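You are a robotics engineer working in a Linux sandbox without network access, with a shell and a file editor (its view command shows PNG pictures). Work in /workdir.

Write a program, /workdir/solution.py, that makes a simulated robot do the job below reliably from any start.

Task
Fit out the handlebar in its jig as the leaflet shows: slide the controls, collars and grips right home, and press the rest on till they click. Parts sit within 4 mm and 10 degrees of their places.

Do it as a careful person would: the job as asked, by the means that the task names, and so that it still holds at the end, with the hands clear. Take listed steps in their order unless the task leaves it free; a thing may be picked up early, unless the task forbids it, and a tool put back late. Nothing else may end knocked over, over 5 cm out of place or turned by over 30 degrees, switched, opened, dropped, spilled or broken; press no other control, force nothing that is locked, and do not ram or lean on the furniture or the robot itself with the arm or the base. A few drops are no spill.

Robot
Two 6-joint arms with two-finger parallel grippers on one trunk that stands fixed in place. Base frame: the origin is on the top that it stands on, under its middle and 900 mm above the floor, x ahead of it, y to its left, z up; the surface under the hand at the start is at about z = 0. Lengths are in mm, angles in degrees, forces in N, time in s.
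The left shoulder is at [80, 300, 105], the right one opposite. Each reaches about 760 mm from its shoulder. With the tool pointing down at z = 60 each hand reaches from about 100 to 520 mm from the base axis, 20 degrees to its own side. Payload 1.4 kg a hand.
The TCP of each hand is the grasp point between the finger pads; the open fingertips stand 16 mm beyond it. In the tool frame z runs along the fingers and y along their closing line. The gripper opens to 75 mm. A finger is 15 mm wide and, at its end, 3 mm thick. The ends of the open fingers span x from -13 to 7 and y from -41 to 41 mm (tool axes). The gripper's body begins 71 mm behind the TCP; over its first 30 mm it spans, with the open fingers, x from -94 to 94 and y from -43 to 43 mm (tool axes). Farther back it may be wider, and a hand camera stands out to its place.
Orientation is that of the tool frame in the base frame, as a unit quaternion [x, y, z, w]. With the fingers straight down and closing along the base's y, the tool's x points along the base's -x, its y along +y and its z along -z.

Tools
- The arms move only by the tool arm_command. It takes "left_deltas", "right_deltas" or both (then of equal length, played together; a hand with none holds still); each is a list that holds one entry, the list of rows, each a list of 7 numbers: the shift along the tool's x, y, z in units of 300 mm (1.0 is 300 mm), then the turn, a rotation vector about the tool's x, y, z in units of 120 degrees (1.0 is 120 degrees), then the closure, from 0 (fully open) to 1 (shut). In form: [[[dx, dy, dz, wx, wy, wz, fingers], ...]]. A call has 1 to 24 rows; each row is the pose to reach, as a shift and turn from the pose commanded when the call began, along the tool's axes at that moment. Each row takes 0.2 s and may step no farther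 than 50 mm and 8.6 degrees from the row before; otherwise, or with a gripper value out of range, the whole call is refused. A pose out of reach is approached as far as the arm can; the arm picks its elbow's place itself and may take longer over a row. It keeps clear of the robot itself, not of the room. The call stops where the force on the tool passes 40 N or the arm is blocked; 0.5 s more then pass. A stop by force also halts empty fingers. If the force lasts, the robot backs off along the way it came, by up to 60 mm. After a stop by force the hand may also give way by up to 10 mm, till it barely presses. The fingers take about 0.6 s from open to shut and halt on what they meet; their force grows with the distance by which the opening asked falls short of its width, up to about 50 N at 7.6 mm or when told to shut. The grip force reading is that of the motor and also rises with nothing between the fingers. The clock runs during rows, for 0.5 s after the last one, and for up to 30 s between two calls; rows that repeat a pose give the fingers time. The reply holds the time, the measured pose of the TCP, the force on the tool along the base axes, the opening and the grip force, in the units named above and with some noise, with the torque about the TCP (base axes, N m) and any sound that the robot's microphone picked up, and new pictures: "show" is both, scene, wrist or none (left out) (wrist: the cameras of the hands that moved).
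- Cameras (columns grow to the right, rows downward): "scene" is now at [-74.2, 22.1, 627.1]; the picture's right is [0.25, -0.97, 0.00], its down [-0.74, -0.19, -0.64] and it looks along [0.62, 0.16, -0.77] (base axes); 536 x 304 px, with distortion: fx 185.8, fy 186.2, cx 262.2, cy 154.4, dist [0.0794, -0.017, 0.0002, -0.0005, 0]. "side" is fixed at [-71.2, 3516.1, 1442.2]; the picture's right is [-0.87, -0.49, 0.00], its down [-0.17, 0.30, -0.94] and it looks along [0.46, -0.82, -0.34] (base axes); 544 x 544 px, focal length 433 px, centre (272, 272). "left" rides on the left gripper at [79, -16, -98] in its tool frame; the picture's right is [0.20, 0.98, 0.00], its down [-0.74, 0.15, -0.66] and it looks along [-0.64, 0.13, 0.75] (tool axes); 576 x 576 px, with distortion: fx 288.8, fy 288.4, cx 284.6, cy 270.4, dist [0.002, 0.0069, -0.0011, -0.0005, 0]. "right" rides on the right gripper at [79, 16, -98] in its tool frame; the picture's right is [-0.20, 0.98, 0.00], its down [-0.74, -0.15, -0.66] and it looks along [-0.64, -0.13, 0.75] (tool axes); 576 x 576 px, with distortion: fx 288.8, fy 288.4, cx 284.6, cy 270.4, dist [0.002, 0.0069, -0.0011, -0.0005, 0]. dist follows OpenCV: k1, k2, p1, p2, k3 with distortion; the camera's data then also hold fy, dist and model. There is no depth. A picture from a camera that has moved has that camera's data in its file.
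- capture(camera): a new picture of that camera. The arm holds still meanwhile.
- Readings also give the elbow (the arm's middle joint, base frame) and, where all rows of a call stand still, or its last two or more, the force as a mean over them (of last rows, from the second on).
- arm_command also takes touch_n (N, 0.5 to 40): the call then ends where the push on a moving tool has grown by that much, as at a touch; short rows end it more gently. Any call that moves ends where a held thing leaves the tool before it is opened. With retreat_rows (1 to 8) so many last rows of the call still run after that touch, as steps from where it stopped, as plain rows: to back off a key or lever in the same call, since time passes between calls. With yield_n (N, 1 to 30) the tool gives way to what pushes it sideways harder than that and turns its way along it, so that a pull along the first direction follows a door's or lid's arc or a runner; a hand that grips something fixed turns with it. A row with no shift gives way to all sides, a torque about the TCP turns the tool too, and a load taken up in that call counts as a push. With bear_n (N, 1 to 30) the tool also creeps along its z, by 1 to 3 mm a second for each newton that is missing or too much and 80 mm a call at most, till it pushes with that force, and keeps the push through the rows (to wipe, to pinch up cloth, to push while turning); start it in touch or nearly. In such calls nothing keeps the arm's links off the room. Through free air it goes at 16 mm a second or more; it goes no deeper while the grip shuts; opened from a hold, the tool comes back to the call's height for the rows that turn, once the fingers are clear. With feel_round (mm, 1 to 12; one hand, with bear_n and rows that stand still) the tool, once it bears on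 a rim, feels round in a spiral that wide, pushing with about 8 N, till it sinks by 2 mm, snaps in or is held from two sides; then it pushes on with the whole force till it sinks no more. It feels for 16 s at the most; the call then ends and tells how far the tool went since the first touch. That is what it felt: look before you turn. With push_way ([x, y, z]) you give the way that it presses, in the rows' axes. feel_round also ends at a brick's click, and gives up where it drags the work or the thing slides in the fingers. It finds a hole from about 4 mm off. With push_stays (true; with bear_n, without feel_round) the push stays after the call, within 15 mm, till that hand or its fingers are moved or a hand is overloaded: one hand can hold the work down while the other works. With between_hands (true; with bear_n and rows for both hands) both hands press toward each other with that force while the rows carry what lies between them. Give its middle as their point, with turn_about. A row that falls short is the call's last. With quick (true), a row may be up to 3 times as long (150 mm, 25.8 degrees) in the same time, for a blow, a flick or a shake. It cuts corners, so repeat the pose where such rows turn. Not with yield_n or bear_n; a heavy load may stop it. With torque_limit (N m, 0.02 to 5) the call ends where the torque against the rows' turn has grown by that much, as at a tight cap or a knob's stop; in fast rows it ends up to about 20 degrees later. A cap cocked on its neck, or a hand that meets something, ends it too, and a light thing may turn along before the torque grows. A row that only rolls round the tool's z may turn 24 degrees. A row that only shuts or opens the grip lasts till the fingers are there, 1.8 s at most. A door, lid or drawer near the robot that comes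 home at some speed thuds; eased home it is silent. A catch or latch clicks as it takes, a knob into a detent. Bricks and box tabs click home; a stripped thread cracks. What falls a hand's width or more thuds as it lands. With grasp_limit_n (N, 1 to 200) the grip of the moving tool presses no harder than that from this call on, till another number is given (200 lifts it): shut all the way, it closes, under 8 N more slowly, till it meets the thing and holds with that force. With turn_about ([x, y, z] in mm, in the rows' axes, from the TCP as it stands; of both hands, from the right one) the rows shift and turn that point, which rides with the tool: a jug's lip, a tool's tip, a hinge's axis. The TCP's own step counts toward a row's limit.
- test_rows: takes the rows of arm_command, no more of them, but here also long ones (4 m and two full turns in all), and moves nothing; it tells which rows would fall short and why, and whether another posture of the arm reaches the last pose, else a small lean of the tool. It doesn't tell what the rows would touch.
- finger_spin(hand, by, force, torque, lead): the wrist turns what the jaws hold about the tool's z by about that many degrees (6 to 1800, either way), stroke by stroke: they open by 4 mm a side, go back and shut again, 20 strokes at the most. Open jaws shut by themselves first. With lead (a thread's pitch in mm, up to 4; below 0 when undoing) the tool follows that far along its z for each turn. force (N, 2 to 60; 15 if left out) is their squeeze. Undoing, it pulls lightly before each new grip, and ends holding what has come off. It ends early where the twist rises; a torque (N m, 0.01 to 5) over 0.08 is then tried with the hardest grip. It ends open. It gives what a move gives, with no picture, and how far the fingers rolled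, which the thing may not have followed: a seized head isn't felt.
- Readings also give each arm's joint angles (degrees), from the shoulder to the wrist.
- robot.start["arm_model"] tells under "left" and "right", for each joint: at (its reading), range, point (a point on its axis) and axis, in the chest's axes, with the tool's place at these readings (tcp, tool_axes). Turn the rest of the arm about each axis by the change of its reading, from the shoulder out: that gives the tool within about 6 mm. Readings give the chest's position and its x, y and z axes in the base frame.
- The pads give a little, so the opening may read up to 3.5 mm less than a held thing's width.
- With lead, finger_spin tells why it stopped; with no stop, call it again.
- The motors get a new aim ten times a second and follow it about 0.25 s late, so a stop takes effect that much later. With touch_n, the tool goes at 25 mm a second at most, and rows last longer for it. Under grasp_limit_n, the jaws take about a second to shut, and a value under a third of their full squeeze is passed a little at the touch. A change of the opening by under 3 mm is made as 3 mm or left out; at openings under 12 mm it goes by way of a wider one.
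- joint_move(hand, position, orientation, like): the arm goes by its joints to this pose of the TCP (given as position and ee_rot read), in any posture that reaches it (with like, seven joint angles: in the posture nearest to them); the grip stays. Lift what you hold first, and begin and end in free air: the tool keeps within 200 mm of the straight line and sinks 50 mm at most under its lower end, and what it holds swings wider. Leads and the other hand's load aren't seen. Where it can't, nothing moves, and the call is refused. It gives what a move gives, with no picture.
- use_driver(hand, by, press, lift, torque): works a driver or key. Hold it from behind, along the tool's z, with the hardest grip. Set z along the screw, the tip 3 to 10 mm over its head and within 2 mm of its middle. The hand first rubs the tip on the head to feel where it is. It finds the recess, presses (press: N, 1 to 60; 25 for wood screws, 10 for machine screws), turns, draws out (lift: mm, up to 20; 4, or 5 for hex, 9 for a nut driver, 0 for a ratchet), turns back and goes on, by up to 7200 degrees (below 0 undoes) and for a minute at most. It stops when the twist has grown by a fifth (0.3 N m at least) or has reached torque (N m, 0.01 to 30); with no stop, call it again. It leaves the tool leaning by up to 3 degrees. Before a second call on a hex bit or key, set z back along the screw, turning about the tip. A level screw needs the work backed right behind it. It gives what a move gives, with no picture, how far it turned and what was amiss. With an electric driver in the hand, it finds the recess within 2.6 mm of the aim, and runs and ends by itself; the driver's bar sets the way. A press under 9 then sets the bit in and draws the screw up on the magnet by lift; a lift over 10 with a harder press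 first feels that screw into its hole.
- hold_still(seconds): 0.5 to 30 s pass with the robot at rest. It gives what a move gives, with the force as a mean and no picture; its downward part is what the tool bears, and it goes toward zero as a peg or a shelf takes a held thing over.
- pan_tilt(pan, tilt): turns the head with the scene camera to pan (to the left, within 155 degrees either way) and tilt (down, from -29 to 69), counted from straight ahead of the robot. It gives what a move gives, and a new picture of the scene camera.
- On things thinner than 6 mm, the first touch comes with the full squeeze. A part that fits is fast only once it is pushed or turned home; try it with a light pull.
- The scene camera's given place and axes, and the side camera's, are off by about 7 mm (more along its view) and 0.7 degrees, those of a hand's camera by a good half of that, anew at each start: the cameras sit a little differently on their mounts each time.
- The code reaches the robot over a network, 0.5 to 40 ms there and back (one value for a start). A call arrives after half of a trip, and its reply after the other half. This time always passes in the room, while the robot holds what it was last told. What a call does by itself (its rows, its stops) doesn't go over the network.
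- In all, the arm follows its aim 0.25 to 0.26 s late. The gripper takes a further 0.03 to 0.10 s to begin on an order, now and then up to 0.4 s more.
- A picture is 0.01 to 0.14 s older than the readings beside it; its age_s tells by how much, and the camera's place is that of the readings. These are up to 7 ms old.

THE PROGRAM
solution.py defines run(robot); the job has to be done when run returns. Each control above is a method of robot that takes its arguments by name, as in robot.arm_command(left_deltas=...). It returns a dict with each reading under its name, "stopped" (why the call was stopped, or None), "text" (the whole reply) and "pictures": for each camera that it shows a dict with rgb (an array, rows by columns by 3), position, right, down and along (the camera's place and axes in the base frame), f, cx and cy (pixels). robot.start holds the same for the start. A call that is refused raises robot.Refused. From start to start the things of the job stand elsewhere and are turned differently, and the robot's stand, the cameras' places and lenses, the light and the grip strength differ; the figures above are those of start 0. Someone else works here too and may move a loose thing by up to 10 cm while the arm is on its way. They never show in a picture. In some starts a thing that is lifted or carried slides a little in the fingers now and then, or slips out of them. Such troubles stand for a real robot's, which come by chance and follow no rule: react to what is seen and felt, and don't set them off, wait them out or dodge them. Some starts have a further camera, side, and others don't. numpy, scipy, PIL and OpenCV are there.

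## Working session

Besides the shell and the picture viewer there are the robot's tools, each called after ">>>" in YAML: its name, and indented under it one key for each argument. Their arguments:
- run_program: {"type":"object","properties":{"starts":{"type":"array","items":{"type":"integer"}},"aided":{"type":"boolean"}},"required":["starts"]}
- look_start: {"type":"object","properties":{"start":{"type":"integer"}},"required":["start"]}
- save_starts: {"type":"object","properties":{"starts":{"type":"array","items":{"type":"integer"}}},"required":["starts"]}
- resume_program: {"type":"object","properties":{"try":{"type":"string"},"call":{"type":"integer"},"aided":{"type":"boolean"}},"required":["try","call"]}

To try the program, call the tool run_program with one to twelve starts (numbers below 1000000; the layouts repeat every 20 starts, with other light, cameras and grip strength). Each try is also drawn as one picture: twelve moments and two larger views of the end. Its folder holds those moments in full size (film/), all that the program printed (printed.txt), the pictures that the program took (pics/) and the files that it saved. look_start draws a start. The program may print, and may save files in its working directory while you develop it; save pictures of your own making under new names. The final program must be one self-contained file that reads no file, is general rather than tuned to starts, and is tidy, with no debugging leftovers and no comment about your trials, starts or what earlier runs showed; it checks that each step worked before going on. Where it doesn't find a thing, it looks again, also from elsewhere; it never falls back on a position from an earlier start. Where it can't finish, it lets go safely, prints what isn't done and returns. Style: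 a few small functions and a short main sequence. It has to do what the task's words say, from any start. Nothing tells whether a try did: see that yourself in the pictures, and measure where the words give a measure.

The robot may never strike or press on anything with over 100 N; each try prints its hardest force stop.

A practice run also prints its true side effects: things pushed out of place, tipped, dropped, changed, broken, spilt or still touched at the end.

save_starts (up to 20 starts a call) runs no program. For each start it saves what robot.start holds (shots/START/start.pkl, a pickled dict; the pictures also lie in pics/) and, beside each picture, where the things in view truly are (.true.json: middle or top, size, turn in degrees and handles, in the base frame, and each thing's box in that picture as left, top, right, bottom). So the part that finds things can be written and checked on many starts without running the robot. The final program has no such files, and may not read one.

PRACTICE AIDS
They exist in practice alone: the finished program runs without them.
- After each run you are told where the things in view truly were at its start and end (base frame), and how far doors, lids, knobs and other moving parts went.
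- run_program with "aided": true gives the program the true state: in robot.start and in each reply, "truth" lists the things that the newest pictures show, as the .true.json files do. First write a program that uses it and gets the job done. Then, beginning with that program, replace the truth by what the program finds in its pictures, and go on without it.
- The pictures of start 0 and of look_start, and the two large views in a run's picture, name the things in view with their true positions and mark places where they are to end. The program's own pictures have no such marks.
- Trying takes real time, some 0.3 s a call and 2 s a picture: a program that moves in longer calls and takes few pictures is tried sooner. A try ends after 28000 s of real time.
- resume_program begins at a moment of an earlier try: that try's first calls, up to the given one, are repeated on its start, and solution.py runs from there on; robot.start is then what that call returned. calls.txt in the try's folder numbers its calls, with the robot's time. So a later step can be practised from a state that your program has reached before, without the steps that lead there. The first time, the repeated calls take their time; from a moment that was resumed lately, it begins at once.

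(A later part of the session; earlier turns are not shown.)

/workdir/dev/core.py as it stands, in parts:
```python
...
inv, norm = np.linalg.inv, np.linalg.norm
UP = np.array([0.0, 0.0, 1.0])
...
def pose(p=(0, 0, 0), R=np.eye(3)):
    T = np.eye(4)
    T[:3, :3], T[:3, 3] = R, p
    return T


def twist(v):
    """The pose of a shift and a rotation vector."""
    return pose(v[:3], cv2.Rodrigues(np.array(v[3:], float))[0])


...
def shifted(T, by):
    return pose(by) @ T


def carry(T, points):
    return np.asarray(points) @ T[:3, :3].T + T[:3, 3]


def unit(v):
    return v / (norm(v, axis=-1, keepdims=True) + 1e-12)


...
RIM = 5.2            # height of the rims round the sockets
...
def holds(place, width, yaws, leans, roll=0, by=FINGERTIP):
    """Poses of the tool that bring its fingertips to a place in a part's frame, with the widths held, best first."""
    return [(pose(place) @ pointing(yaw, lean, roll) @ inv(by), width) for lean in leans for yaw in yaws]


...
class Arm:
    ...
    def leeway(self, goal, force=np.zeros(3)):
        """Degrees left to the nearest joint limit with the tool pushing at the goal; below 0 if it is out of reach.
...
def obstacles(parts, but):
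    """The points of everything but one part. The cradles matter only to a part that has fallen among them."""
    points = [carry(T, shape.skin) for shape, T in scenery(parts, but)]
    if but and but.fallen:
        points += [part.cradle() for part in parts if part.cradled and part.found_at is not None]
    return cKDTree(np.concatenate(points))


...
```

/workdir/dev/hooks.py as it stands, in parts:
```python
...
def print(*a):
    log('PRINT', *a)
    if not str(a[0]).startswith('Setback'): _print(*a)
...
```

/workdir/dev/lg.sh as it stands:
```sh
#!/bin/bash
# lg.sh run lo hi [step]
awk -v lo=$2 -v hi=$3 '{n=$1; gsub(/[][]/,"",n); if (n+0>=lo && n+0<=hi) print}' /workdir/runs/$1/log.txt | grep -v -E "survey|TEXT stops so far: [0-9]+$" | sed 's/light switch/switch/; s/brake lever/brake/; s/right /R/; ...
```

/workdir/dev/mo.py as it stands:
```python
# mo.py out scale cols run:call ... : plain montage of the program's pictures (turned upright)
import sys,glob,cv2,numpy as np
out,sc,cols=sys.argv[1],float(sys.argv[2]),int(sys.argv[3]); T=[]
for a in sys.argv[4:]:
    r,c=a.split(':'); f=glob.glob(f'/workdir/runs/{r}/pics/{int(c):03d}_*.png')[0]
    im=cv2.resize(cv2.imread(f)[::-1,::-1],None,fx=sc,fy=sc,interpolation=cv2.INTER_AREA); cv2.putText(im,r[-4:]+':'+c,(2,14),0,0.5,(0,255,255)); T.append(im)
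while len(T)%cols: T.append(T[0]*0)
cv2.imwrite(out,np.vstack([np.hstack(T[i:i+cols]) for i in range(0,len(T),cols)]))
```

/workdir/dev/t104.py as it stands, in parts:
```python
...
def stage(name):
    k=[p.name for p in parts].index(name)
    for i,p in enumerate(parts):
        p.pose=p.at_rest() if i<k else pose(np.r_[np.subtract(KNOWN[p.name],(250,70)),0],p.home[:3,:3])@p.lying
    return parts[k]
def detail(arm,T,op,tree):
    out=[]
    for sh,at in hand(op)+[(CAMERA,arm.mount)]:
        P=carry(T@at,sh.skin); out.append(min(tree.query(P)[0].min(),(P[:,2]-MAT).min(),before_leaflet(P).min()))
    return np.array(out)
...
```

```bash
cd /workdir && export OMP_NUM_THREADS=1 OPENBLAS_NUM_THREADS=1 && cat > dev/t125.py <<'E'
import sys; sys.argv=['x']; exec(open('/workdir/dev/t104.py').read().split("if __name__")[0])
def test(name, side, yaw, lean):
    part = stage(name); arm = arms[side]; tree = obstacles(parts, part)
    hold, w = holds((0, 0, 10), 19.2 if 'signal' in name else 13.6, [yaw], [lean])[0]; arm.held, arm.hold = None, inv(hold)
    foot = part.shape.skin[part.shape.skin[:, 2] < part.nose[2] + 0.1, :2].max(0)
    def dipped(edge):
        slope, nose = np.minimum(1.5 / foot, 0.12) * edge, carry(part.home, part.nose)
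        return pose(nose + UP * (RIM - 1.5)) @ twist((0, 0, 0, -slope[1], slope[0], 0)) @ pose(-nose) @ part.home
    back, aside = unit((part.home @ hold)[:2, :2].T)
    for edge in (-1.4 * back, 1.4 * back):
        T = dipped(edge); wall = np.r_[edge, 0]
        print(name, side, yaw, lean, 'edge', edge, 'lean %.0f' % np.degrees(np.arccos(-(T @ hold)[2, 2])), 'lee %.0f' % arm.leeway(T @ hold), *[detail(arm, shifted(T, s) @ hold, w, tree) for s in (UP * 6, -3.5 * wall - 1.5 * UP, wall)])
test('right signal', 'right', 75, 10); test('right signal', 'right', 60, 10); test('right signal', 'right', 45, 10); test('right signal', 'right', 30, 10); test('right signal', 'right', 75, 20); test('left signal', 'left', -75, 30); test('key', 'right', 15, 25)
E
python dev/t125.py | sed 's/  */ /g; s/\[ /[/g'; grep -h -E "PLAN (right|left) signal" runs/03[5-7]*/log.txt runs/043*/log.txt | sed 's/^\[[0-9]*\] PLAN //; s/ t [0-9.]* lean/ lean/; s/ 19.2.*//' | sort | uniq -c | sort -rn; W=170 dev/lg.sh 020_start64 512 532 | grep -v "TEXT joint F" | cut -c1-170;  python dev/mo.py /tmp/m.png 0.8 3 $(for n in 578 582 589 591 598 610; do echo 045_start1025:$n; done)
```

```text
right signal right 75 10 edge [0.4 1.4] lean 0 lee -2 [5.3 10.3 58.4 102.1] [3.9 8.4 50.9 94.5] [0.3 5.9 52.4 96.3]
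right signal right 75 10 edge [-0.4 -1.4] lean 20 lee 15 [15.3 15.5 65.8 69. ] [7.8 8.3 57.1 61.7] [9.4 9.8 60.7 63. ]
right signal right 60 10 edge [0.7 1.2] lean 0 lee -3 [4.3 15.6 55.2 100.9] [2.6 8.4 50.9 93.3] [0.5 10. 52.4 95. ]
right signal right 60 10 edge [-0.7 -1.2] lean 20 lee 15 [13.4 15.6 60.4 66.8] [6.6 8.2 52. 59.5] [9.4 9.8 55.3 60.7]
right signal right 45 10 edge [1. 1.] lean 0 lee -3 [4.6 15.9 43.3 98.9] [2.9 8.5 45.3 91.6] [1.1 10. 41.1 92.8]
right signal right 45 10 edge [-1. -1.] lean 20 lee 15 [12. 15.6 57.1 68.8] [6.1 8.2 49.5 60.7] [9.3 9.8 51.2 63.2]
right signal right 30 10 edge [1.2 0.7] lean 0 lee -2 [6.1 15.9 38.5 92.2] [4.3 8.5 41.2 86. ] [2.4 10. 36.1 86.3]
right signal right 30 10 edge [-1.2 -0.7] lean 20 lee 15 [11.8 15.6 57. 68.6] [7. 8.2 49.5 60. ] [9.5 9.8 51. 63.4]
right signal right 75 20 edge [0.4 1.4] lean 10 lee 11 [9.6 15.1 64.3 86.1] [8. 8.6 57.8 78.5] [5.4 9.9 58.1 80.2]
right signal right 75 20 edge [-0.4 -1.4] lean 30 lee 19 [15. 14.8 64.4 48.7] [7.1 7.2 57.1 41.3] [9.2 9.4 58.4 42.6]
left signal left -75 30 edge [0.4 -1.4] lean 20 lee 21 [15.3 13.1 52.5 66. ] [7.8 8.5 44.8 58.4] [9.3 9.6 46.7 60.1]
left signal left -75 30 edge [-0.4 1.4] lean 40 lee 25 [13.7 13.7 39.5 21.6] [6.1 6. 31.1 14.4] [8.3 8.3 34.2 15.7]
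key right 15 25 edge [1.4 0.4] lean 15 lee 12 [9.7 6.2 81.7 133.4] [7.6 6.8 75.8 132.1] [6.2 2.2 75.5 128.4]
key right 15 25 edge [-1.4 -0.4] lean 35 lee 17 [13.8 10.6 84.8 128.2] [6.1 3.8 75.8 120.8] [8. 7.8 80.6 126.9]
      2 left signal left lean 30 yaw [-75, -75]
      2 left signal left lean 25 yaw [-30, -90]
      2 left signal left lean 25 yaw [-150, -90]
      1 right signal right lean 30 yaw [90, 75]
      1 right signal right lean 30 yaw [30, 30]
      1 right signal right lean 30 yaw [15, 75]
      1 right signal right lean 30 yaw [-45, 30]
      1 right signal right lean 25 yaw [75, 75]
      1 right signal right lean 25 yaw [45, 75]
      1 right signal right lean 25 yaw [135, 75]
      1 right signal right lean 10 yaw [90, 105]
      1 right signal right lean 10 yaw [45, 15]
      1 right signal right lean 10 yaw [105, 90]
      1 right signal left lean 30 yaw [-90, -75]
      1 right signal left lean 30 yaw [-165, -75]
      1 left signal right lean 20 yaw [45, 60]
      1 left signal left lean 30 yaw [-90, -75]
      1 left signal left lean 25 yaw [180, -105]
      1 left signal left lean 25 yaw [-90, -90]
      1 left signal left lean 25 yaw [-90, -105]
      1 left signal left lean 25 yaw [-75, -105]
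      1 left signal left lean 25 yaw [-105, -90]
[512] held Rsignal q j71 87 89 rel [11.3 7.7 14.9 -5.2 -2.6 -0.3] tcp [0.5 1.6 23.4] f [0.3 -0.5 0.1] op 19.1 d [0.4 1.3 -1.7] -91 t 7
[515] held Rsignal q j74 90 92 rel [8.8 7.6 13. -5.9 -2.8 -0.2] tcp [0.5 1.7 23.4] f [-0.4 -0.7 -1.1] op 19.1 d [1. 2.3 -1.8] -90 t 8
[518] held Rsignal q j73 87 89 rel [8.8 8.2 13.7 -5.8 -2.8 -0.1] tcp [0.5 1.7 23.4] f [0.7 1.4 -0.2] op 19.1 d [1. 1.7 -1.4] -90 t 8
[521] held Rsignal q j74 90 87 rel [9.6 9.9 15.5 -5.3 -3. -0.2] tcp [0.4 1.7 23.4] f [-0.4 -1. -0.3] op 19.1 d [1.1 2.1 -1.2] -90 t 7
[523] TEXT arm_c heard: pop F [0.1, -0.8, 0.0] [3.7, 2.9, 4.2]
[528] held Rsignal q j63 j63 90 86 rel [0.3 14. 2. 3. -0.7 1.6] tcp [0.3 1.8 23.3] f [0.9 1.8 0.4] op 19.1 d [0. 0.6 -1. ] -90 t 2
[528] TRY Rsignal | 0 0 2 0.0 8.9 -1.7 10.7 | [0. 0.] d [0. 0.6 -1. ] -90 t 2 z -2.5
[528] >> insert
[530] held Rsignal q j65 67 74 rel [-3.3 4.1 14.5 9.5 0.7 0. ] tcp [0.3 1.9 23.3] f [2.6 4.2 1.9] op 19.1 d [0.3 1.7 -1.1] -91 t 8
[532] held Rsignal q j64 j65 82 76 rel [0.7 5.7 17.5 10. 0.1 0.1] tcp [0.4 1.8 23.3] f [-0.7 -0.2 -0.8] op 19.1 d [0.5 1.2 -1.1] -91 t 9
```

View /tmp/m.png

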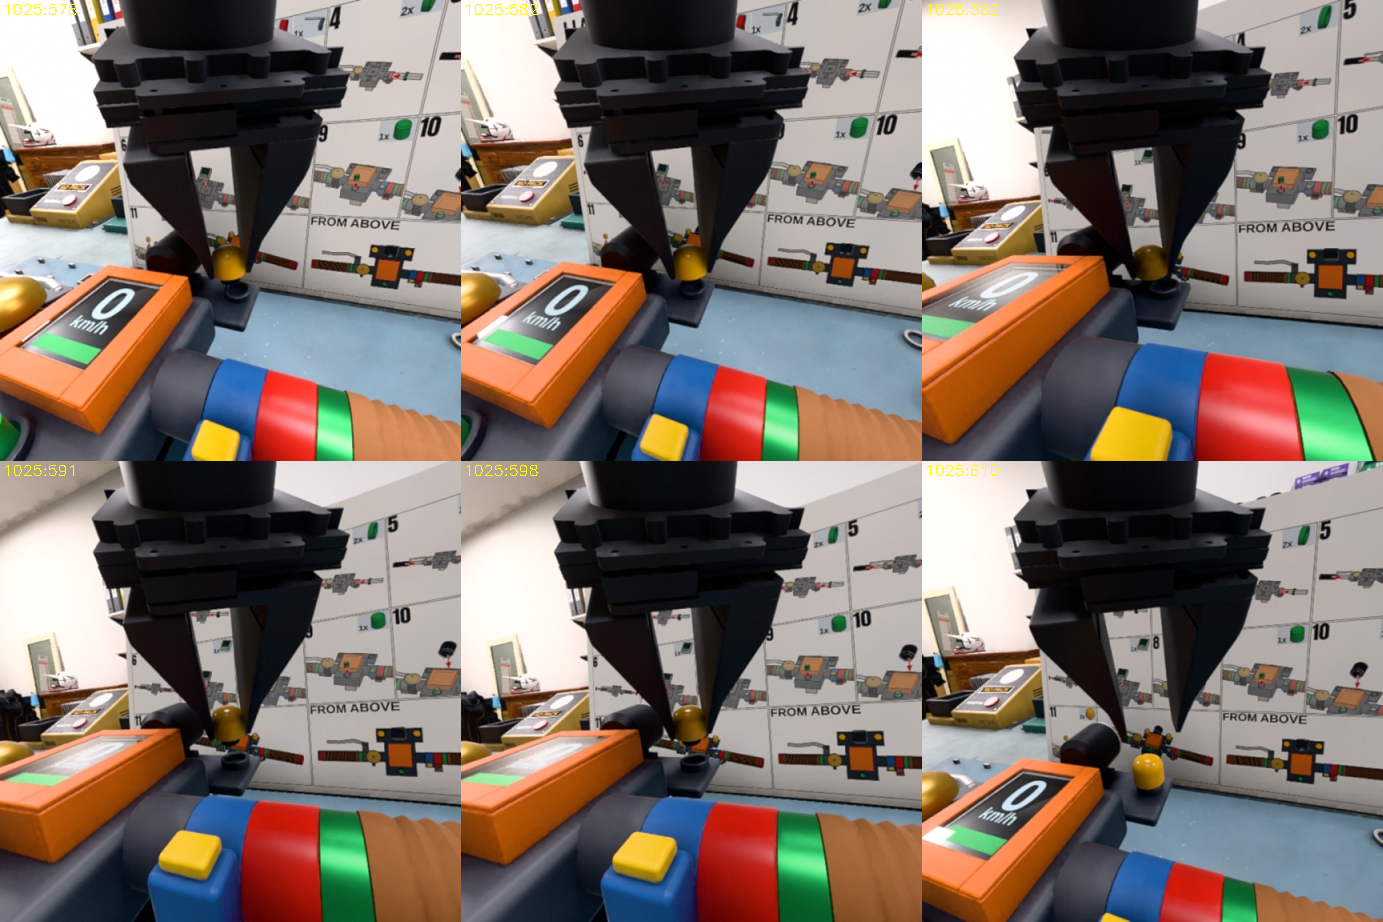

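```bash
cd /workdir; ls; cmp solution.py dev/solution_v15_clean.py && echo same; wc -l src/*.py solution.py; ls runs 2>/dev/null | tail -15
```

```text
__pycache__
dev
mk.sh
pics
runs
shots
solution.py
src
start0
same
   180 src/a_geometry.py
   268 src/b_things.py
   111 src/c_picture.py
   256 src/d_arm.py
   187 src/e_looking.py
   416 src/f_job.py
   112 src/g_main.py
  1530 solution.py
  3060 total
044_start1022
044_start161
044_start162
045_start1024
045_start1025
045_start1026
045_start1027
045_start1028
045_start1029
045_start1030
045_start1031
045_start1032
045_start1033
045_start1034
045_start1035
```

```bash
cd /workdir; cat src/f_job.py
```

```text
# ---------------------------------------------------------------- moving among the things

HOVER = 32           # height over its hold from which the hand comes down on a part
LOOKOUTS = [(-25, 170, 81, -75, 30), (-30, 100, 111, -10, 22), (-20, 230, 96, 0, 20), (-15, 300, 55, -10, 15)]


def station(arm, x, y, z, yaw, lean):
    """A pose of the tool; y and yaw count toward the arm's own side."""
    return pose((x, y * arm.outward, z)) @ pointing(yaw * arm.outward, lean)


def before_leaflet(points):
    return AHEAD + (points[..., 2] - MAT) / 5 - points[..., 0]


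def motor_gap(arm, T):
    """The gap between the leaflet and the motor that stands out from the wrist, away from the arm's foot."""
    away = (carry(T, WRIST) - carry(arm.base, arm.foot[:3, 3])) * (1, 1, 0)
    motor = carry(T, WRIST) + 54 * unit(away - away @ T[:3, 2] * T[:3, 2])
    return before_leaflet(motor) - 35 if LEAFLET[0] - 30 < motor[1] < LEAFLET[1] + 30 else np.inf


def clearances(arm, tools, opening, tree):
    """For each tool pose the least gap, up to 20 mm, between the hand with what it holds and anything else.

    The place of the hand's body is less surely known than that of the fingers, so it keeps a margin.
    """
    solids = hand(opening) + [(CAMERA, arm.mount)] + ([(arm.held.shape, arm.hold)] if arm.held else [])
    points = np.concatenate([carry(T, shape.skin[::5 if shape is PALM else 2]) for shape, T in solids])
    margins, points = 3 * (points[:, 2] < -60), np.array([carry(T, points) for T in tools])
    gaps = tree.query(points, distance_upper_bound=24)[0] - margins, points[..., 2] - MAT, before_leaflet(points)
    return np.minimum(np.min(gaps, axis=(0, 2)), [motor_gap(arm, T) for T in tools]).clip(max=20)


def travel(arm, goal, parts):
    """Takes the tool to the goal by the first way that is clear: direct, or up, over and down."""
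    def over(q, height, ahead):
        T = arm.tool(q)
        return arm.joints(pose((min(T[0, 3], ahead), T[1, 3], max(T[2, 3], height)), T[:3, :3]), q)
    end, tree, ways = arm.joints(goal), obstacles(parts, arm.held), []
    for height, ahead in [(height, x) for height in (MAT, -20, 20, 50, 80, 110) for x in (AHEAD, 70)]:
        stops = [arm.q, over(arm.q, height, ahead), over(end, height, ahead), end]
        path = np.concatenate([arm.line(first, last) for first, last in zip(stops, stops[1:])])
        tools = np.array([arm.tool(q) for q in path])
        gaps = clearances(arm, tools, max(arm.opening, arm.asked), tree)
        wanted = np.min([gaps[i] + norm(tools[:, :3, 3] - tools[i, :3, 3], axis=1) / 4 for i in (0, -1)], 0)
        ways.append((np.maximum(wanted.clip(max=18) - 1 - gaps, 0).sum(), gaps, path))
        if ways[-1][0] == 0:
            break
    _, gaps, path = min(ways, key=lambda way: way[0])
    if gaps.min() < min(gaps[0], gaps[-1], 8) - 3:
        raise Setback("there is no clear way for the hand")
    arm.follow(path, np.where(gaps < 17, 12, 30))


def withdraw(arm):
    arm.move(shifted(arm.tool(), UP * 25 - arm.tool()[:3, 2] * 15))


def park(arms, parts):
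    for arm in arms:
        goal = arm.base @ station(arm, 230, 340, 180, -20, 20)
        if not arm.held and norm(between(arm.tool(), goal)[:3]) > 30:
            travel(arm, goal, parts)


# ---------------------------------------------------------------- finding everything

def locate(arm):
    """Looks for the jig from high up, from one place after another. Returns the view that shows it."""
    arm.move(arm.base @ station(arm, 230, 300, 190, 0, 20), pace=25)
    for y in (50, 170, -40, 290):
        arm.move(arm.base @ station(arm, 215, y, 205, -20, 25), pace=30)
        view = View(arm)
        find_jig(arm, view)
        if arm.located:
            see_jig(arm, view, [])
            return view
    raise Setback("the jig is not to be seen")


def tour(arm, parts, ahead, aside):
    views = [] if arm.located else [locate(arm)]
    for x, y, *rest in LOOKOUTS:
        travel(arm, station(arm, x + ahead, y + aside, *rest), parts)
        views.append(look(arm, parts))
    park([arm], parts)
    return views


def survey(arms, parts):
    """Finds the parts whose places aren't known, the coloured ones first; for any that is missing it looks again."""
    views = []
    for ahead, aside in ((0, 0), (35, 35), (80, 0)):
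        views += [view for arm in arms for view in tour(arm, parts, ahead, aside)]
        for part in sorted(parts, key=lambda part: part.grey):
            if part.pose is None and not find(part, views, parts, 0) and ahead:
                find(part, views, parts, 180)
            part.remember()
        if all(part.pose is not None for part in parts):
            return


def circle(arm, place, parts):
    """Close views of a place on the mat, from as many sides as the hand can get to."""
    views, tree = [], obstacles(parts, None)
    for yaw in range(-100, 101, 50):
        for height, aside, lean in product((85, 115, 145), (20, 60, -20), (15, 30, 0)):
            T = pose((*place, MAT + height)) @ turn("z", yaw) @ pose((-aside, 0, 0)) @ pointing(0, lean)
            if clearances(arm, [T], OPEN, tree)[0] > 12 and arm.leeway(T) > 4:
                with suppress(Setback):
                    travel(arm, T, parts)
                    views.append(look(arm, parts))
                break
    park([arm], parts)
    return views


def search(arms, part, parts):
    """Looks from close by for a part that may have fallen: where it was lost, then wherever its colours show."""
    place, tours, seen = part.lost_at, [], []
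    likely = 1 / (1 + (norm(FIELD - (0 if place is None else place), axis=2) / 200) ** 4)
    for _ in range(5):
        if place is None:
            tours = tours or [view for arm in arms for view in tour(arm, parts, 0, 0)]
            place = carry(likeliest(part, tours + seen, likely, parts)[0][1], part.middle)[:2]
        views = circle(max(arms, key=lambda arm: arm.outward * place[1]), place, parts)
        seen += views
        if not (views and find_fallen(part, views, place, parts)):
            place, likely = None, likely * (norm(FIELD - place, axis=2) > 45)
        elif norm(carry(part.pose, part.middle)[:2] - place) > 55:
            place = carry(part.pose, part.middle)[:2]
        else:
            return


# ---------------------------------------------------------------- picking

def plan_hold(arm, part, parts):
    """Merit, number and goal of the hold that leaves the most room at both ends, and a view of the part.

    The goal is its home; but a part that was moved into a corner first goes back to where it was found.
    """
    def room(T, away, opening, enough):
        gap = np.interp(min(arm.leeway(T), arm.leeway(shifted(T, away))), (-2, 3, 22), (0, 1, 20))
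        if gap > 0:
            gap = min(gap, clearances(arm, [T, shifted(T, away)], opening, tree).min())
        return np.clip((gap - 1.2 * (pinch or part.tipped)) / enough, 0, 1) ** 2

    def in_view(T, at):
        eye = inv(T @ arm.mount)
        blockers = [(shape, eye @ there) for shape, there in scenery(parts, part)]
        return 1.1 - hidden(carry(eye @ at, part.shape.skin[::5]), blockers).mean()
    tree, plans, lying = obstacles(parts, part), [(0, 0, part.home)], part.levelled()
    for rank, (hold, width) in enumerate(choices := part.choices()):
        start, end, opening = lying @ hold, part.home @ hold, gape(width, part.slack)
        pinch = part.toppled() and rank >= len(part.holds)
        liking = np.exp(-rank / len(choices) / 2 - 2 * pinch - 2 * part.shunned.count((arm, rank)))
        merit = liking * room(start, UP * HOVER, opening, 7)
        merit = merit and merit * in_view(shifted(start, UP * HOVER), lying) * in_view(start, lying)
        if merit and part.due and (part.caught or pinch or rank < len(part.holds)):
            fitting = room(end, -part.way * (part.entry + 15), gape(width, 8), 5) * in_view(end, part.home) ** 3
            strain = min(arm.leeway(end, part.way * 28 * part.clicks) - 5, 0) / 3
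            plans.append((merit * fitting * np.exp(strain), rank, part.home))
        if merit and (part.astray() or not part.due):
            for yaw in (0, 45, -45, 90, -90):
                goal = part.found_at @ turn("z", yaw)
                plans.append((merit * room(goal @ hold, UP * HOVER, opening, 4) / (5 + abs(yaw) / 3), rank, goal))
    return max(plans, key=FIRST)


def reach_for(arm, part, parts):
    """Brings the fingers round the part; they come down once they are seen to be above it. Returns the hold."""
    merit, rank, part.goal = plan_hold(arm, part, parts)
    if not merit:
        trouble = Impasse if part.fallen else Setback
        part.forget()
        raise trouble(f"there is no room to take the {part.name}")
    hold, arm.width = part.choices()[rank]
    arm.work, arm.asked, part.pose = part, gape(arm.width, part.slack), part.levelled()
    planned = part.pose
    part.shunned.append((arm, rank))
    travel(arm, shifted(part.pose @ hold, UP * HOVER), parts)
    for _ in range(4):
        if not see_part(arm, part, part.unsure(7, 10), parts) and not part.engaged():
            part.forget()
            raise Setback(f"the {part.name} is not where it was")
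        if not part.cradled and norm(between(planned, part.pose)[:3]) > 10:
            raise Setback(f"the {part.name} has been moved")
        above = shifted(part.pose @ hold, UP * HOVER)
        off = norm(between(arm.tool(), above)[:3])
        if off > 2.5:
            arm.move(above, pace=6, shake=1.3 * (off > 4))
        if off < 5 and norm((arm.tool() - above)[:2, 3]) < 2.8:
            break
    for attempt in range(3):
        arm.move(part.pose @ hold, pace=6, shake=1.3 * (attempt > 1 or part.round))
        see_part(arm, part, part.unsure(2.5, 3), parts)
        off = norm(between(arm.tool(), part.pose @ hold)[:3])
        if off < (1.4 if part.round else 2):
            break
    if off > 5:
        raise Setback(f"the hand does not get to the {part.name}")
    return hold


def pick(arm, part, parts):
    hold = reach_for(arm, part, parts)
    arm.grip(arm.width - 2.5 if part.soft else 0)
    if not -5 < arm.opening - arm.width < 1.6:
        part.forget()
        raise Setback(f"the fingers missed the {part.name}")
    if part.soft:
        arm.grip(0, newtons=4)
    part.shunned.pop()
    arm.held, arm.hold, part.tipped = part, inv(arm.tool()) @ part.pose, False
    arm.hold[1, 3] = inv(hold)[1, 3]
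    if not part.engaged():
        part.taken_at = part.taken_at if part.presses or part.fallen else part.levelled()
        arm.move(shifted(arm.tool(), UP * HOVER))
    look(arm, parts)


def lay_down(arm, place, parts):
    part = arm.held
    travel(arm, shifted(place, UP * HOVER) @ inv(arm.hold), parts)
    align(arm, shifted(place, UP * 15), parts)
    play(pushing(arm, place, -UP, 4), wait=2)
    arm.release()
    part.pose = place
    withdraw(arm)


def back_up(arm, part, parts):
    """Sets the shut fingertips on a part that sits in its socket and only lacks its click."""
    hold = reach_for(arm, part, parts)
    if not part.engaged():
        raise Setback(f"the {part.name} has come off")
    play({arm: arm.course(arm.way_to(shifted(part.pose @ hold, 7 * part.way)), 2)}, wait=2)


# ---------------------------------------------------------------- fitting

def align(arm, target, parts):
    """Brings the held part to the target in free air, by eye."""
    part = arm.held
    for attempt in range(4):
        arm.move(target @ inv(arm.hold), pace=6, shake=1.5 * (attempt > 0))
        look(arm, parts)
        miss = carry(part.pose, part.nose) - carry(target, part.nose)
        if norm(np.cross(miss, part.way)) < 1 and norm(between(part.pose, target)[3:]) < 0.035:
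            return


def pushing(arm, target, force, pace, shake=0.0):
    """The course that takes the held part toward the target, pushing with this force."""
    return {arm: arm.course(arm.way_to(target @ inv(arm.hold)), pace, force, shake)}


def thread(arm, part, parts):
    """Puts the held part over the bar's end. Later tries aim at places round the first."""
    aim = carry(turn("y", 137 * part.tries), UP * 1.3 * np.sqrt(part.tries % 8))
    aim -= UP * 0.5 * (part.shape in (COLLAR, GRIP, CAP))
    on = shifted(part.before_home(max(part.entry - 6, 0)), aim)
    align(arm, shifted(part.before_home(part.entry + 7), aim), parts)
    play(pushing(arm, on, 0 * UP, 4))
    play(pushing(arm, on, 2 * part.way, 6, shake=1.6), wait=2)
    if part.clicks:
        play(pushing(arm, shifted(part.home, -2 * UP), 2.5 * part.way - 1.5 * UP, 3, shake=1.5), wait=2)


def insert(arm, part, parts):
    """Dips an edge of the held part past the socket's rim, draws it against the rim's wall and sets the part level.

    Then it tugs the part aside, which takes it off the rim if it isn't in.
    """
    def dipped(edge):
        slope, nose = np.minimum(1.5 / foot, 0.12) * edge, carry(part.home, part.nose)
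        return pose(nose + UP * (RIM - 1.5)) @ twist((0, 0, 0, -slope[1], slope[0], 0)) @ pose(-nose) @ part.home

    def room(edge):
        T = shifted(dipped(edge), UP * 6) @ inv(arm.hold)
        return min(arm.leeway(T) - 3, clearances(arm, [T], arm.opening, tree)[0])
    foot, tree = part.shape.skin[part.shape.skin[:, 2] < part.nose[2] + 0.1, :2].max(0), obstacles(parts, part)
    back, aside = unit(arm.tool()[:2, :2].T)
    edges = [-1.4 * back, 1.4 * back] if part.round else [(1, 1), (1, -1), (-1, 1), (-1, -1)]
    edges = sorted(edges, key=room, reverse=True)
    edge = edges[part.tries % max(sum(room(edge) > 0 for edge in edges), 1)]
    T, wall = dipped(edge), np.r_[edge, 0] * (-1 if part.shape is COVER else 1)
    short = shifted(T, -wall * (3.5 if part.round else 2.5))
    align(arm, shifted(short, UP * 11), parts)
    play(pushing(arm, shifted(short, -1.5 * UP), 0 * UP, 3), wait=1)
    play(pushing(arm, shifted(T, wall), 2.2 * wall - 2.2 * UP, 4, shake=1.5))
    play(pushing(arm, part.before_home(1.2), wall - 4 * UP, 3, shake=1.6))
    aside = np.r_[aside, 0] * np.copysign(1, aside @ wall[:2])
    play(pushing(arm, shifted(part.before_home(1.2), 3 * aside), 1.5 * aside - 2.5 * UP, 3, shake=1.5), wait=1)


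def has_caught(part, view):
    """Whether the held part is on the bar, or has stayed in its fitting; the view tells little along its ray."""
    if not part.clicks:
        return part.shortfall() < part.entry - 3.5
    miss, ray = part.pose[:3, 3] - part.before_home(1.3)[:3, 3], unit(part.pose[:3, 3] - view.camera[:3, 3])
    return norm(np.cross(miss, ray)) < 2.8 and abs(miss @ ray) < 6 and (miss[2] < 2.6 or part.tries > 2)


def engage(arm, part, parts):
    """Gets the held part on the bar or into its socket. If that fails, a part that is easily put back is laid down."""
    part.caught = False
    travel(arm, part.before_home(part.entry + 20) @ inv(arm.hold), parts)
    look(arm, parts)
    for _ in range(4):
        (thread if part.on_bar else insert)(arm, part, parts)
        part.tries += 1
        if part.heard >= 1:
            part.pose, part.caught = part.home, True
        else:
            part.caught = has_caught(part, look(arm, parts))
        if part.engaged():
            return
        part.caught = False
    if (part.soft or not part.cradled) and not part.presses:
        arm.move(shifted(arm.tool(), -15 * part.way))
        lay_down(arm, part.taken_at, parts)
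    raise Setback(f"the {part.name} does not go on")


def slide(arm, part, parts):
    """Slides the held part along the bar till it is home, pushing harder where it sticks."""
    force = 2
    while force < 13:
        left = part.shortfall()
        goal = max(left - (14 if left > part.entry - 10 else 48), 0)
        force = force if goal else max(force, 5)
        play(pushing(arm, part.before_home(goal), force * part.way, 8, shake=1.5 * (force > 2)), wait=2)
        look(arm, parts)
        if not goal and part.shortfall() < force / 2.8:
            return
        if not goal or part.shortfall() > (left + goal) / 2:
            force += 2.5
    raise Setback(f"the {part.name} sticks on the bar")


def clicked(step):
    return sum(part.heard for part in step) >= sum(part.clicks for part in step)


def bear(arms, force):
    """Pushes the held parts on, in step with each other. The arms bear over 26 N only briefly, and then stop."""
    courses = {arm: arm.course([arm.q], 6 if 0 < force < 30 else 20, force * arm.work.way) for arm in arms}
    count = max(map(len, courses.values()))
    with suppress(Setback):
        play({arm: np.linspace(arm.aim, course[-1], count + 1)[1:] for arm, course in courses.items()}, wait=2)


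def press(arms, step):
    """Presses the held parts harder and harder till they click, and lets the arms unbend again."""
    for force in (11, 16, 21, 26, 31, 35, 39):
        if not clicked(step):
            bear(arms, force)
    bear(arms, 0)
    bear(arms, 0)


def let_go(arm, part, parts):
    """Opens the fingers, draws back, and looks where the part sits."""
    arm.release()
    withdraw(arm)
    see_part(arm, part, part.unsure(2.5, 3), parts)


def fit(arms, step, parts):
    """Fits the parts of a step, one for each of these arms, going on from wherever they are."""
    for arm, part in zip(arms, step):
        if not arm.held:
            (back_up if part.engaged() and not part.on_bar else pick)(arm, part, parts)
        if part.goal is not part.home:
            return lay_down(arm, part.goal, parts)
        if not part.engaged():
            engage(arm, part, parts)
    if part.clicks:
        press(arms, step)
    else:
        slide(arm, part, parts)
    if not (clicked(step) or part.on_bar):
        part.presses += 1
        part.caught = bool(arm.held) and part.presses > 1 and has_caught(part, look(arm, parts))
        if arm.held and not part.caught:
            raise Setback(f"the {part.name} does not click")
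    for arm, part in zip(arms, step):
        part.pose = part.home
        let_go(arm, part, parts)
    if not (clicked(step) and all(part.seated() for part in step)):
        raise Setback(f"the {step[0].name} is not home")
    for part in step:
        part.pose, part.fitted = part.at_rest(), True


def straighten(arm, part, parts):
    """Turns the drooping brake lever up in the play of its ring and lets it down wedged. Returns its tilt then."""
    hold, arm.width = part.holds[0]
    arm.work, arm.asked, goal = None, gape(arm.width, 16), part.at_rest() @ hold
    travel(arm, shifted(goal, UP * HOVER), parts)
    for height in (HOVER, 0, 0):
        look(arm, parts)
        arm.move(shifted(goal, UP * height), pace=6)
    arm.grip(0, newtons=7)
    start = arm.tool()
    for angle, push, shake in ((-8, 2, 1.2), (0, 3, 0)):
        play({arm: arm.course(arm.way_to(turn("y", angle) @ start), 1, np.array([push, 0, -1]), shake)}, wait=1)
    arm.release()
    withdraw(arm)
    T, _ = look(arm, parts).measure(part.shape, part.at_rest(), part.unsure(2.5, 3), scenery(parts, part))
    return np.degrees(np.arccos(T[2, 2]))
```

```bash
cd /workdir; cat src/d_arm.py; cat src/g_main.py
```

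```text
# ---------------------------------------------------------------- arms

JOINTS = [0, 1, 3, 4, 5, 6]
STIFFNESS = np.repeat([80e3, 10e3], 3)                   # of the joints, in N mm a radian
PLAY = np.radians([0.3, 0.3, 0.3, 0.5, 0.5, 0.7])        # what a joint's reading is off by from move to move
OPEN = 75.0


class Setback(Exception):
    """A step did not work."""


class Impasse(Setback):
    """A step did not work, and trying again won't help."""


def friction(q):
    """How far friction keeps each joint behind its aim; the shoulder's grows with its load."""
    return np.radians([0.35, 0.85 + 0.95 * np.sin(q[1]), 0.9, 0.75, 0.78, 0.75])


def gape(width, more):
    """The opening that clears a thing of this width; fingers that only push stay shut."""
    return min(width + more, OPEN) if width else 0


class Arm:
    """An arm whose flaws (place of its foot, joint offsets, play) are learnt from its pictures of the jig."""

    def __init__(self, robot, side, parts):
        self.robot, self.side, self.parts, self.other = robot, side, parts, None
        self.outward = 1 if side == "left" else -1
        model = robot.start["arm_model"][side]
        self.rest, self.ranges = np.radians(model["at"])[JOINTS], np.radians(model["range"])[JOINTS]
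        pivots = np.array(model["point"])[JOINTS]
        self.axes, self.pivots = unit(np.array(model["axis"])[JOINTS]), pivots - pivots[0]
        self.tcp = pose(model["tcp"] - pivots[0], Rotation.from_matrix(np.transpose(model["tool_axes"])).as_matrix())
        self.foot = pose(pivots[0] + robot.start["chest position"])
        self.base, self.located = pose((-280, 0, TABLE)), False
        self.flaws = np.zeros(18)
        self.spread = np.diag(np.r_[30, 30, 12, np.radians([0.7, 0.7, 5] + [2] * 6), PLAY] ** 2)
        self.q, self.aim, self.lag, self.sag = self.rest, self.rest, np.zeros(6), np.zeros(6)
        self.asked, self.work, self.held, self.hold, self.width = OPEN, None, None, np.eye(4), 0
        self.note(robot.start)
        self.mount = self.find_mount(robot.start["pictures"][side])

    def note(self, reply):
        """Takes over the readings; the play of each joint that has moved is unknown again."""
        q = np.radians(reply[self.side + "_joint angles"])[JOINTS]
        self.read = pose(reply[self.side + "_position"], Rotation.from_quat(reply[self.side + "_ee_rot"]).as_matrix())
        kept = np.r_[np.ones(12), np.exp(-abs(q - self.q) / np.radians(6))]
        self.flaws *= kept
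        self.spread = self.spread * np.outer(kept, kept) + np.diag((1.02 - kept ** 2) * np.r_[np.zeros(12), PLAY] ** 2)
        self.spread[:6, :6] += doubt(0.1, 0.01)
        self.q, self.opening, self.force = q, reply[self.side + "_opening"], np.array(reply[self.side + "_force"])

    def find_mount(self, shot):
        """Where the camera truly sits on the tool, from how it sees the fingers."""
        axes = Rotation.from_matrix(np.c_[shot["right"], shot["down"], shot["along"]]).as_matrix()
        guess = inv(pose(shot["position"], axes)) @ self.read
        beyond = [(Shape(box(-110, 20, 90, -101, -50)), guess)]
        return inv(Picture(shot).fit(fingers(self.opening), guess, doubt(4, 0.3), beyond)[0])

    @property
    def limits(self):
        """The readings that the joints can reach: an offset may bring a joint's hard stop into its range."""
        return np.clip(self.ranges + (-0.035, 0.035) - self.flaws[6:12, None], *np.hsplit(self.ranges, 2))

    def chain(self, q):
        """The tool's pose from the foot at these joint angles, and its Jacobian in the tool's axes."""
        T, axes, pivots = np.eye(4), [], []
        for axis, pivot, angle in zip(self.axes, self.pivots, q - self.rest):
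            axes.append(T[:3, :3] @ axis)
            pivots.append(carry(T, pivot))
            R = cv2.Rodrigues(axis * angle)[0]
            T = T @ pose(pivot - R @ pivot, R)
        T = T @ self.tcp
        return T, np.c_[np.cross(axes, T[:3, 3] - pivots) @ T[:3, :3], axes @ T[:3, :3]].T

    def tool(self, q=None, flaws=None):
        """Where the tool truly is at these readings."""
        q, flaws = self.q if q is None else q, self.flaws if flaws is None else flaws
        return self.base @ self.foot @ twist(flaws[:6]) @ self.chain(q + flaws[6:12] + flaws[12:])[0]

    def joints(self, goal, near=None):
        """The readings at which the tool is at the goal; at a joint's limit it gives up its turn first."""
        offsets, goal = self.flaws[6:12] + self.flaws[12:], inv(self.base @ self.foot @ twist(self.flaws[:6])) @ goal
        bearing = self.axes[0, 2] * np.arctan2(goal[1, 3], goal[0, 3])
        q = np.array([bearing, 0.4, 1.8, 0.9, 1.57, 0]) if near is None else near
        weight, (low, high) = np.repeat([1, 20], 3), self.limits.T + [[0.02], [-0.02]]
        for _ in range(30):
            T, J = self.chain(q + offsets)
            J, miss = J * weight[:, None], between(T, goal) * weight
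            step = np.linalg.solve(J.T @ J + np.eye(6), J.T @ miss)
            J[:, ((q <= low) & (step < 0)) | ((q >= high) & (step > 0))] = 0
            step = np.linalg.solve(J.T @ J + np.eye(6), J.T @ miss)
            q = np.clip(q + step * min(1, 0.4 / (abs(step).max() + 1e-9)), low, high)
            if abs(step).max() < 1e-3:
                break
        return q

    def leeway(self, goal, force=np.zeros(3)):
        """Degrees left to the nearest joint limit with the tool pushing at the goal; below 0 if it is out of reach.

        An elbow that is nearly straight counts as near its limit.
        """
        q = self.joints(goal)
        miss, aims = between(self.tool(q), goal), np.array([q, q + self.load(q, force)])
        left = min(np.min([aims - self.limits[:, 0], self.limits[:, 1] - aims]), q[2] / 4 - 0.08)
        return np.degrees(left - norm(miss[3:])) - norm(miss[:3])

    def line(self, first, last):
        """Joint angles from first to last that take the tool along a straight line and turn it evenly."""
        start, goal = self.tool(first), self.tool(last)
        way, path = between(start, goal), []
        for share in np.linspace(0, 1, 2 + int(norm(way[:3]) / 12 + abs(last - first).max() / 0.15)):
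            q = first + share * (last - first)
            T = start @ twist(share * way)
            path.append(self.joints(T if norm(way[3:]) < 0.3 else pose(T[:3, 3], self.tool(q)[:3, :3]), q))
        return path

    def load(self, q, force):
        """How far the aims must lie beyond the joints for the held part, or the fingertips, to push with this force."""
        force = force @ self.tool(q)[:3, :3]
        point = (self.hold if self.held else FINGERTIP)[:3, 3]
        return self.chain(q)[1].T @ np.r_[force, np.cross(point, force)] / STIFFNESS

    def course(self, path, pace, force=np.zeros(3), shake=0.0):
        """Aims, one for each row, that lead through the joint angles of the path at pace mm a row.

        Each lies ahead by what friction and the push take. A fading shake at the end frees the joints of friction.
        """
        q, aims, paces, band = self.q, [self.aim], [], friction(path[-1])
        for goal, speed in zip(path, np.broadcast_to(pace, len(path))):
            load = self.sag + self.load(goal, force)
            for there in np.linspace(q, goal, 2 + int(abs(goal - q).max() / 0.03))[1:]:
                self.lag, q = np.clip(self.lag + 20 * (there - q), -band, band), there
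                aims.append(q + load + self.lag)
                paces.append(speed)
        poses = [self.chain(aim)[0] for aim in aims]
        steps = np.array([between(A, B) for A, B in zip(poses, poses[1:])])
        cost = np.maximum(norm(steps[:, :3], axis=1) / paces, norm(steps[:, 3:], axis=1) / 0.12)
        cost = np.cumsum(np.r_[0, cost + 1e-6])
        marks = np.linspace(0, cost[-1], 2 + int(cost[-1]))[1:]
        aims = list(np.transpose([np.interp(marks, cost, column) for column in np.transpose(aims)]))
        if shake:
            swings = np.linspace(shake, 0.85, 6) * np.tile([1, -1], 3)
            aims += [q + load + swing * band * [1, 1, -1, 1, 1, 1] for swing in swings.repeat(2)] + [q + load]
            self.lag = np.zeros(6)
        return np.clip(aims, *self.limits.T)

    def rows(self, aims):
        start, scale = self.chain(self.aim)[0], np.repeat([300, np.radians(120)], 3)
        return [[*map(float, between(start, self.chain(aim)[0]) / scale), 1 - self.asked / OPEN] for aim in aims]

    def follow(self, path, pace, shake=0.0):
        """Moves through free air, and learns from where the joints come to rest how far they hang."""
        play({self: self.course(path, pace, shake=shake)}, wait=3)
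        miss, band = self.aim - self.q - self.sag, friction(self.q) * (0.1 if shake else 1.3)
        self.lag = np.clip(miss, -band, band)
        miss = miss - self.lag
        if abs(miss).max() > np.radians(1.5):
            self.stand()
        else:
            self.sag = np.clip(self.sag + np.clip(0.7 * miss, -0.005, 0.005), -0.015, 0.015)
        if abs(miss).max() > np.radians(3) and norm(self.chain(self.q)[1][:3] @ miss) > 12:
            raise Setback("the hand met something on its way")

    def way_to(self, goal):
        return self.line(self.q, self.joints(goal, self.q))

    def move(self, goal, pace=8, shake=0.0):
        self.follow(self.way_to(goal), pace, shake)

    def stand(self):
        """Sets the aims of both arms on the joints as they stand: a stop leaves them at a pose that isn't told."""
        for arm in (self, self.other):
            arm.aim, arm.lag = arm.q, np.zeros(6)
        at, turned = self.read[:3, 3].tolist(), Rotation.from_matrix(self.read[:3, :3]).as_quat().tolist()
        with suppress(self.robot.Refused):
            take_in([self], self.robot.joint_move(hand=self.side, position=at, orientation=turned))

    def grip(self, opening, newtons=200):
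        """Sets the fingers. The robot may end the call as they let go; the opening then tells how things stand."""
        self.asked = opening
        with suppress(Setback):
            play({self: [self.aim]}, wait=2 if newtons > 50 else 9, grasp_limit_n=newtons)

    def release(self):
        """Opens the fingers with no push left on them, so that the hand stays where it is."""
        self.stand()
        self.held = None
        self.grip(gape(self.width, 10))
        self.stand()

    def learn(self, picture, group, others):
        """Corrects the flaws by a fit of the group, which stands in the world but may have been nudged."""
        def view(flaws):
            return inv(self.tool(flaws=flaws) @ self.mount)
        guess, fits = view(self.flaws), []
        J = np.transpose([between(guess, view(self.flaws + 1e-4 * e)) / 1e-4 for e in np.eye(18)])
        for nudged in (0, 1):
            before = self.spread + nudged * np.pad(doubt((4, 4, 2), (0.3, 0.3, 0.8)), (0, 12))
            T, left, quality = picture.fit(group, guess, J @ before @ J.T, others)
            fits.append((quality - 0.07 * nudged, T, left, before))
            if quality > 0.65:
                break
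        quality, T, left, before = max(fits, key=lambda fit: fit[0])
        if quality > 0.45:
            spread = J @ before @ J.T
            gain = before @ J.T @ inv(spread)
            for _ in range(3):
                self.flaws = self.flaws + gain @ between(view(self.flaws), T)
            self.spread = before - gain @ (spread - left) @ gain.T
        return quality


def take_in(arms, reply):
    """Notes the readings, and puts clicks and pops down to the parts that these arms work on.

    A pop from a part that was never pressed comes from its nearest neighbour, which then has to be fitted again.
    """
    sounds = str(reply.get("heard"))
    for arm in arms:
        arm.note(reply)
        arm.other.note(reply)
        if arm.work:
            arm.work.heard += sounds.count("snap") / len(arms)
        suspects = [part for part in arm.parts[::-1] if part.heard or (part is arm.work and part.presses)]
        if "pop" in sounds and suspects:
            part = min(suspects, key=lambda part: 0 if part is arm.work else norm(between(part.home, arm.tool())[:3]))
            part.heard = max(part.heard - sounds.count("pop") / len(arms), 0)
            if part.fitted:
                part.fitted, part.caught = False, part.on_bar


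def play(courses, wait=0, **options):
    """Takes one arm or both through their aims and then waits so many rows."""
    count, robot = max(map(len, courses.values())) + wait, next(iter(courses)).robot
    for first in range(0, count, 24):
        aims = {arm: [course[min(i, len(course) - 1)] for i in range(first, min(first + 24, count))]
                for arm, course in courses.items()}
        try:
            reply = robot.arm_command(**{arm.side + "_deltas": [arm.rows(aims[arm])] for arm in courses}, **options)
        except robot.Refused as refusal:
            raise Setback(f"a move was refused ({refusal})")
        take_in(courses, reply)
        for arm in courses:
            arm.aim = aims[arm][-1]
            if reply["stopped"] or "out of reach" in reply["text"]:
                arm.stand()
        if reply["stopped"]:
            raise Setback("the hand was stopped")
    return reply


# ---------------------------------------------------------------- the job

def hand_for(part, arms, parts):
    """The arm at the part's end of the bar; for the other parts the arm that holds it, or that can take it best."""
    if part.on_bar:
        return max(arms, key=lambda arm: arm.outward * part.home[1, 3])
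    return max(arms, key=lambda arm: np.inf if arm.held is part else plan_hold(arm, part, parts)[0])


def recover(arm, parts):
    """Frees the hand after a setback. It keeps hold of a part, and stays where that part is already on."""
    arm.stand()
    if arm.held:
        with suppress(Setback):
            look(arm, parts)
    if not arm.held:
        arm.grip(max(arm.asked, gape(arm.width, 10)))
    if not (arm.held and arm.held.engaged()):
        withdraw(arm)


def look_for(arms, part, parts):
    """Finds a part again with the hands that are free."""
    park(arms, parts)
    free = [arm for arm in arms if not arm.held]
    if not part.fallen:
        survey(free, parts)
    if part.pose is None:
        search(free, part, parts)
    if part.pose is None:
        raise Impasse(f"the {part.name} could not be found")


def persist(arms, step, parts):
    """Does one step, and after a setback goes on from how things stand."""
    team = []
    for _ in range(12):
        try:
            for arm in team:
                recover(arm, parts)
            for part in step:
                if part.pose is None:
                    look_for(arms, part, parts)
            team = [hand_for(part, arms, parts) for part in step]
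            park([arm for arm in arms if arm not in team], parts)
            fit(team, step, parts)
            if all(part.fitted or not part.due for part in step):
                return
        except Impasse:
            raise
        except Setback as setback:
            print(f"Setback: {setback}.")
    raise Impasse(f"the {step[0].name} could not be fitted")


def clear_way(arms, parts):
    """Looks for the loose parts again. One that was moved to where the bar's parts will overhang it is carried back."""
    for part in parts:
        part.pose = part.pose if part.cradled else None
    with suppress(Setback):
        park(arms, parts)
        survey(arms, parts)
    overhang = cKDTree(np.concatenate([carry(part.home, part.shape.skin)[:, :2] for part in parts if part.on_bar]))
    for part in parts:
        if part.astray() and overhang.query(part.pose[:2, 3])[0] < 60:
            if any(plan_hold(arm, part, parts)[0] for arm in arms):
                persist(arms, [part], parts)


def put_away(arm, parts):
    """Frees the hand of a part that could not be fitted: it stays on the jig, or goes back to where it lay."""
    for _ in range(3):
        with suppress(Setback):
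            recover(arm, parts)
            if arm.held and not arm.held.engaged():
                lay_down(arm, arm.held.taken_at, parts)
            break
    if arm.held:
        arm.release()
        withdraw(arm)


def run(robot):
    parts = leaflet()
    arms = [Arm(robot, side, parts) for side in ("right", "left")]
    arms[0].other, arms[1].other = arms[::-1]
    lever = next(part for part in parts if part.shape is BRAKE)
    with suppress(Setback):
        survey(arms, parts)
    try:
        for step in steps(parts) * 2:
            if lever in step and not lever.due:
                clear_way(arms, parts)
            for part in step:
                part.due = True
            if not all(part.fitted for part in step):
                persist(arms, step, parts)
        park(arms[:1], parts)
        for _ in range(3):
            if straighten(arms[1], lever, parts) < 9.4:
                break
    except Setback as setback:
        print(f"Giving up: {setback}.")
        for arm in arms:
            with suppress(Setback):
                put_away(arm, parts)
    with suppress(Setback):
        park(arms, parts)
    missing = [part.name for part in parts if not part.fitted]
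    print("Not fitted: " + ", ".join(missing) if missing else "All parts are fitted.")
```

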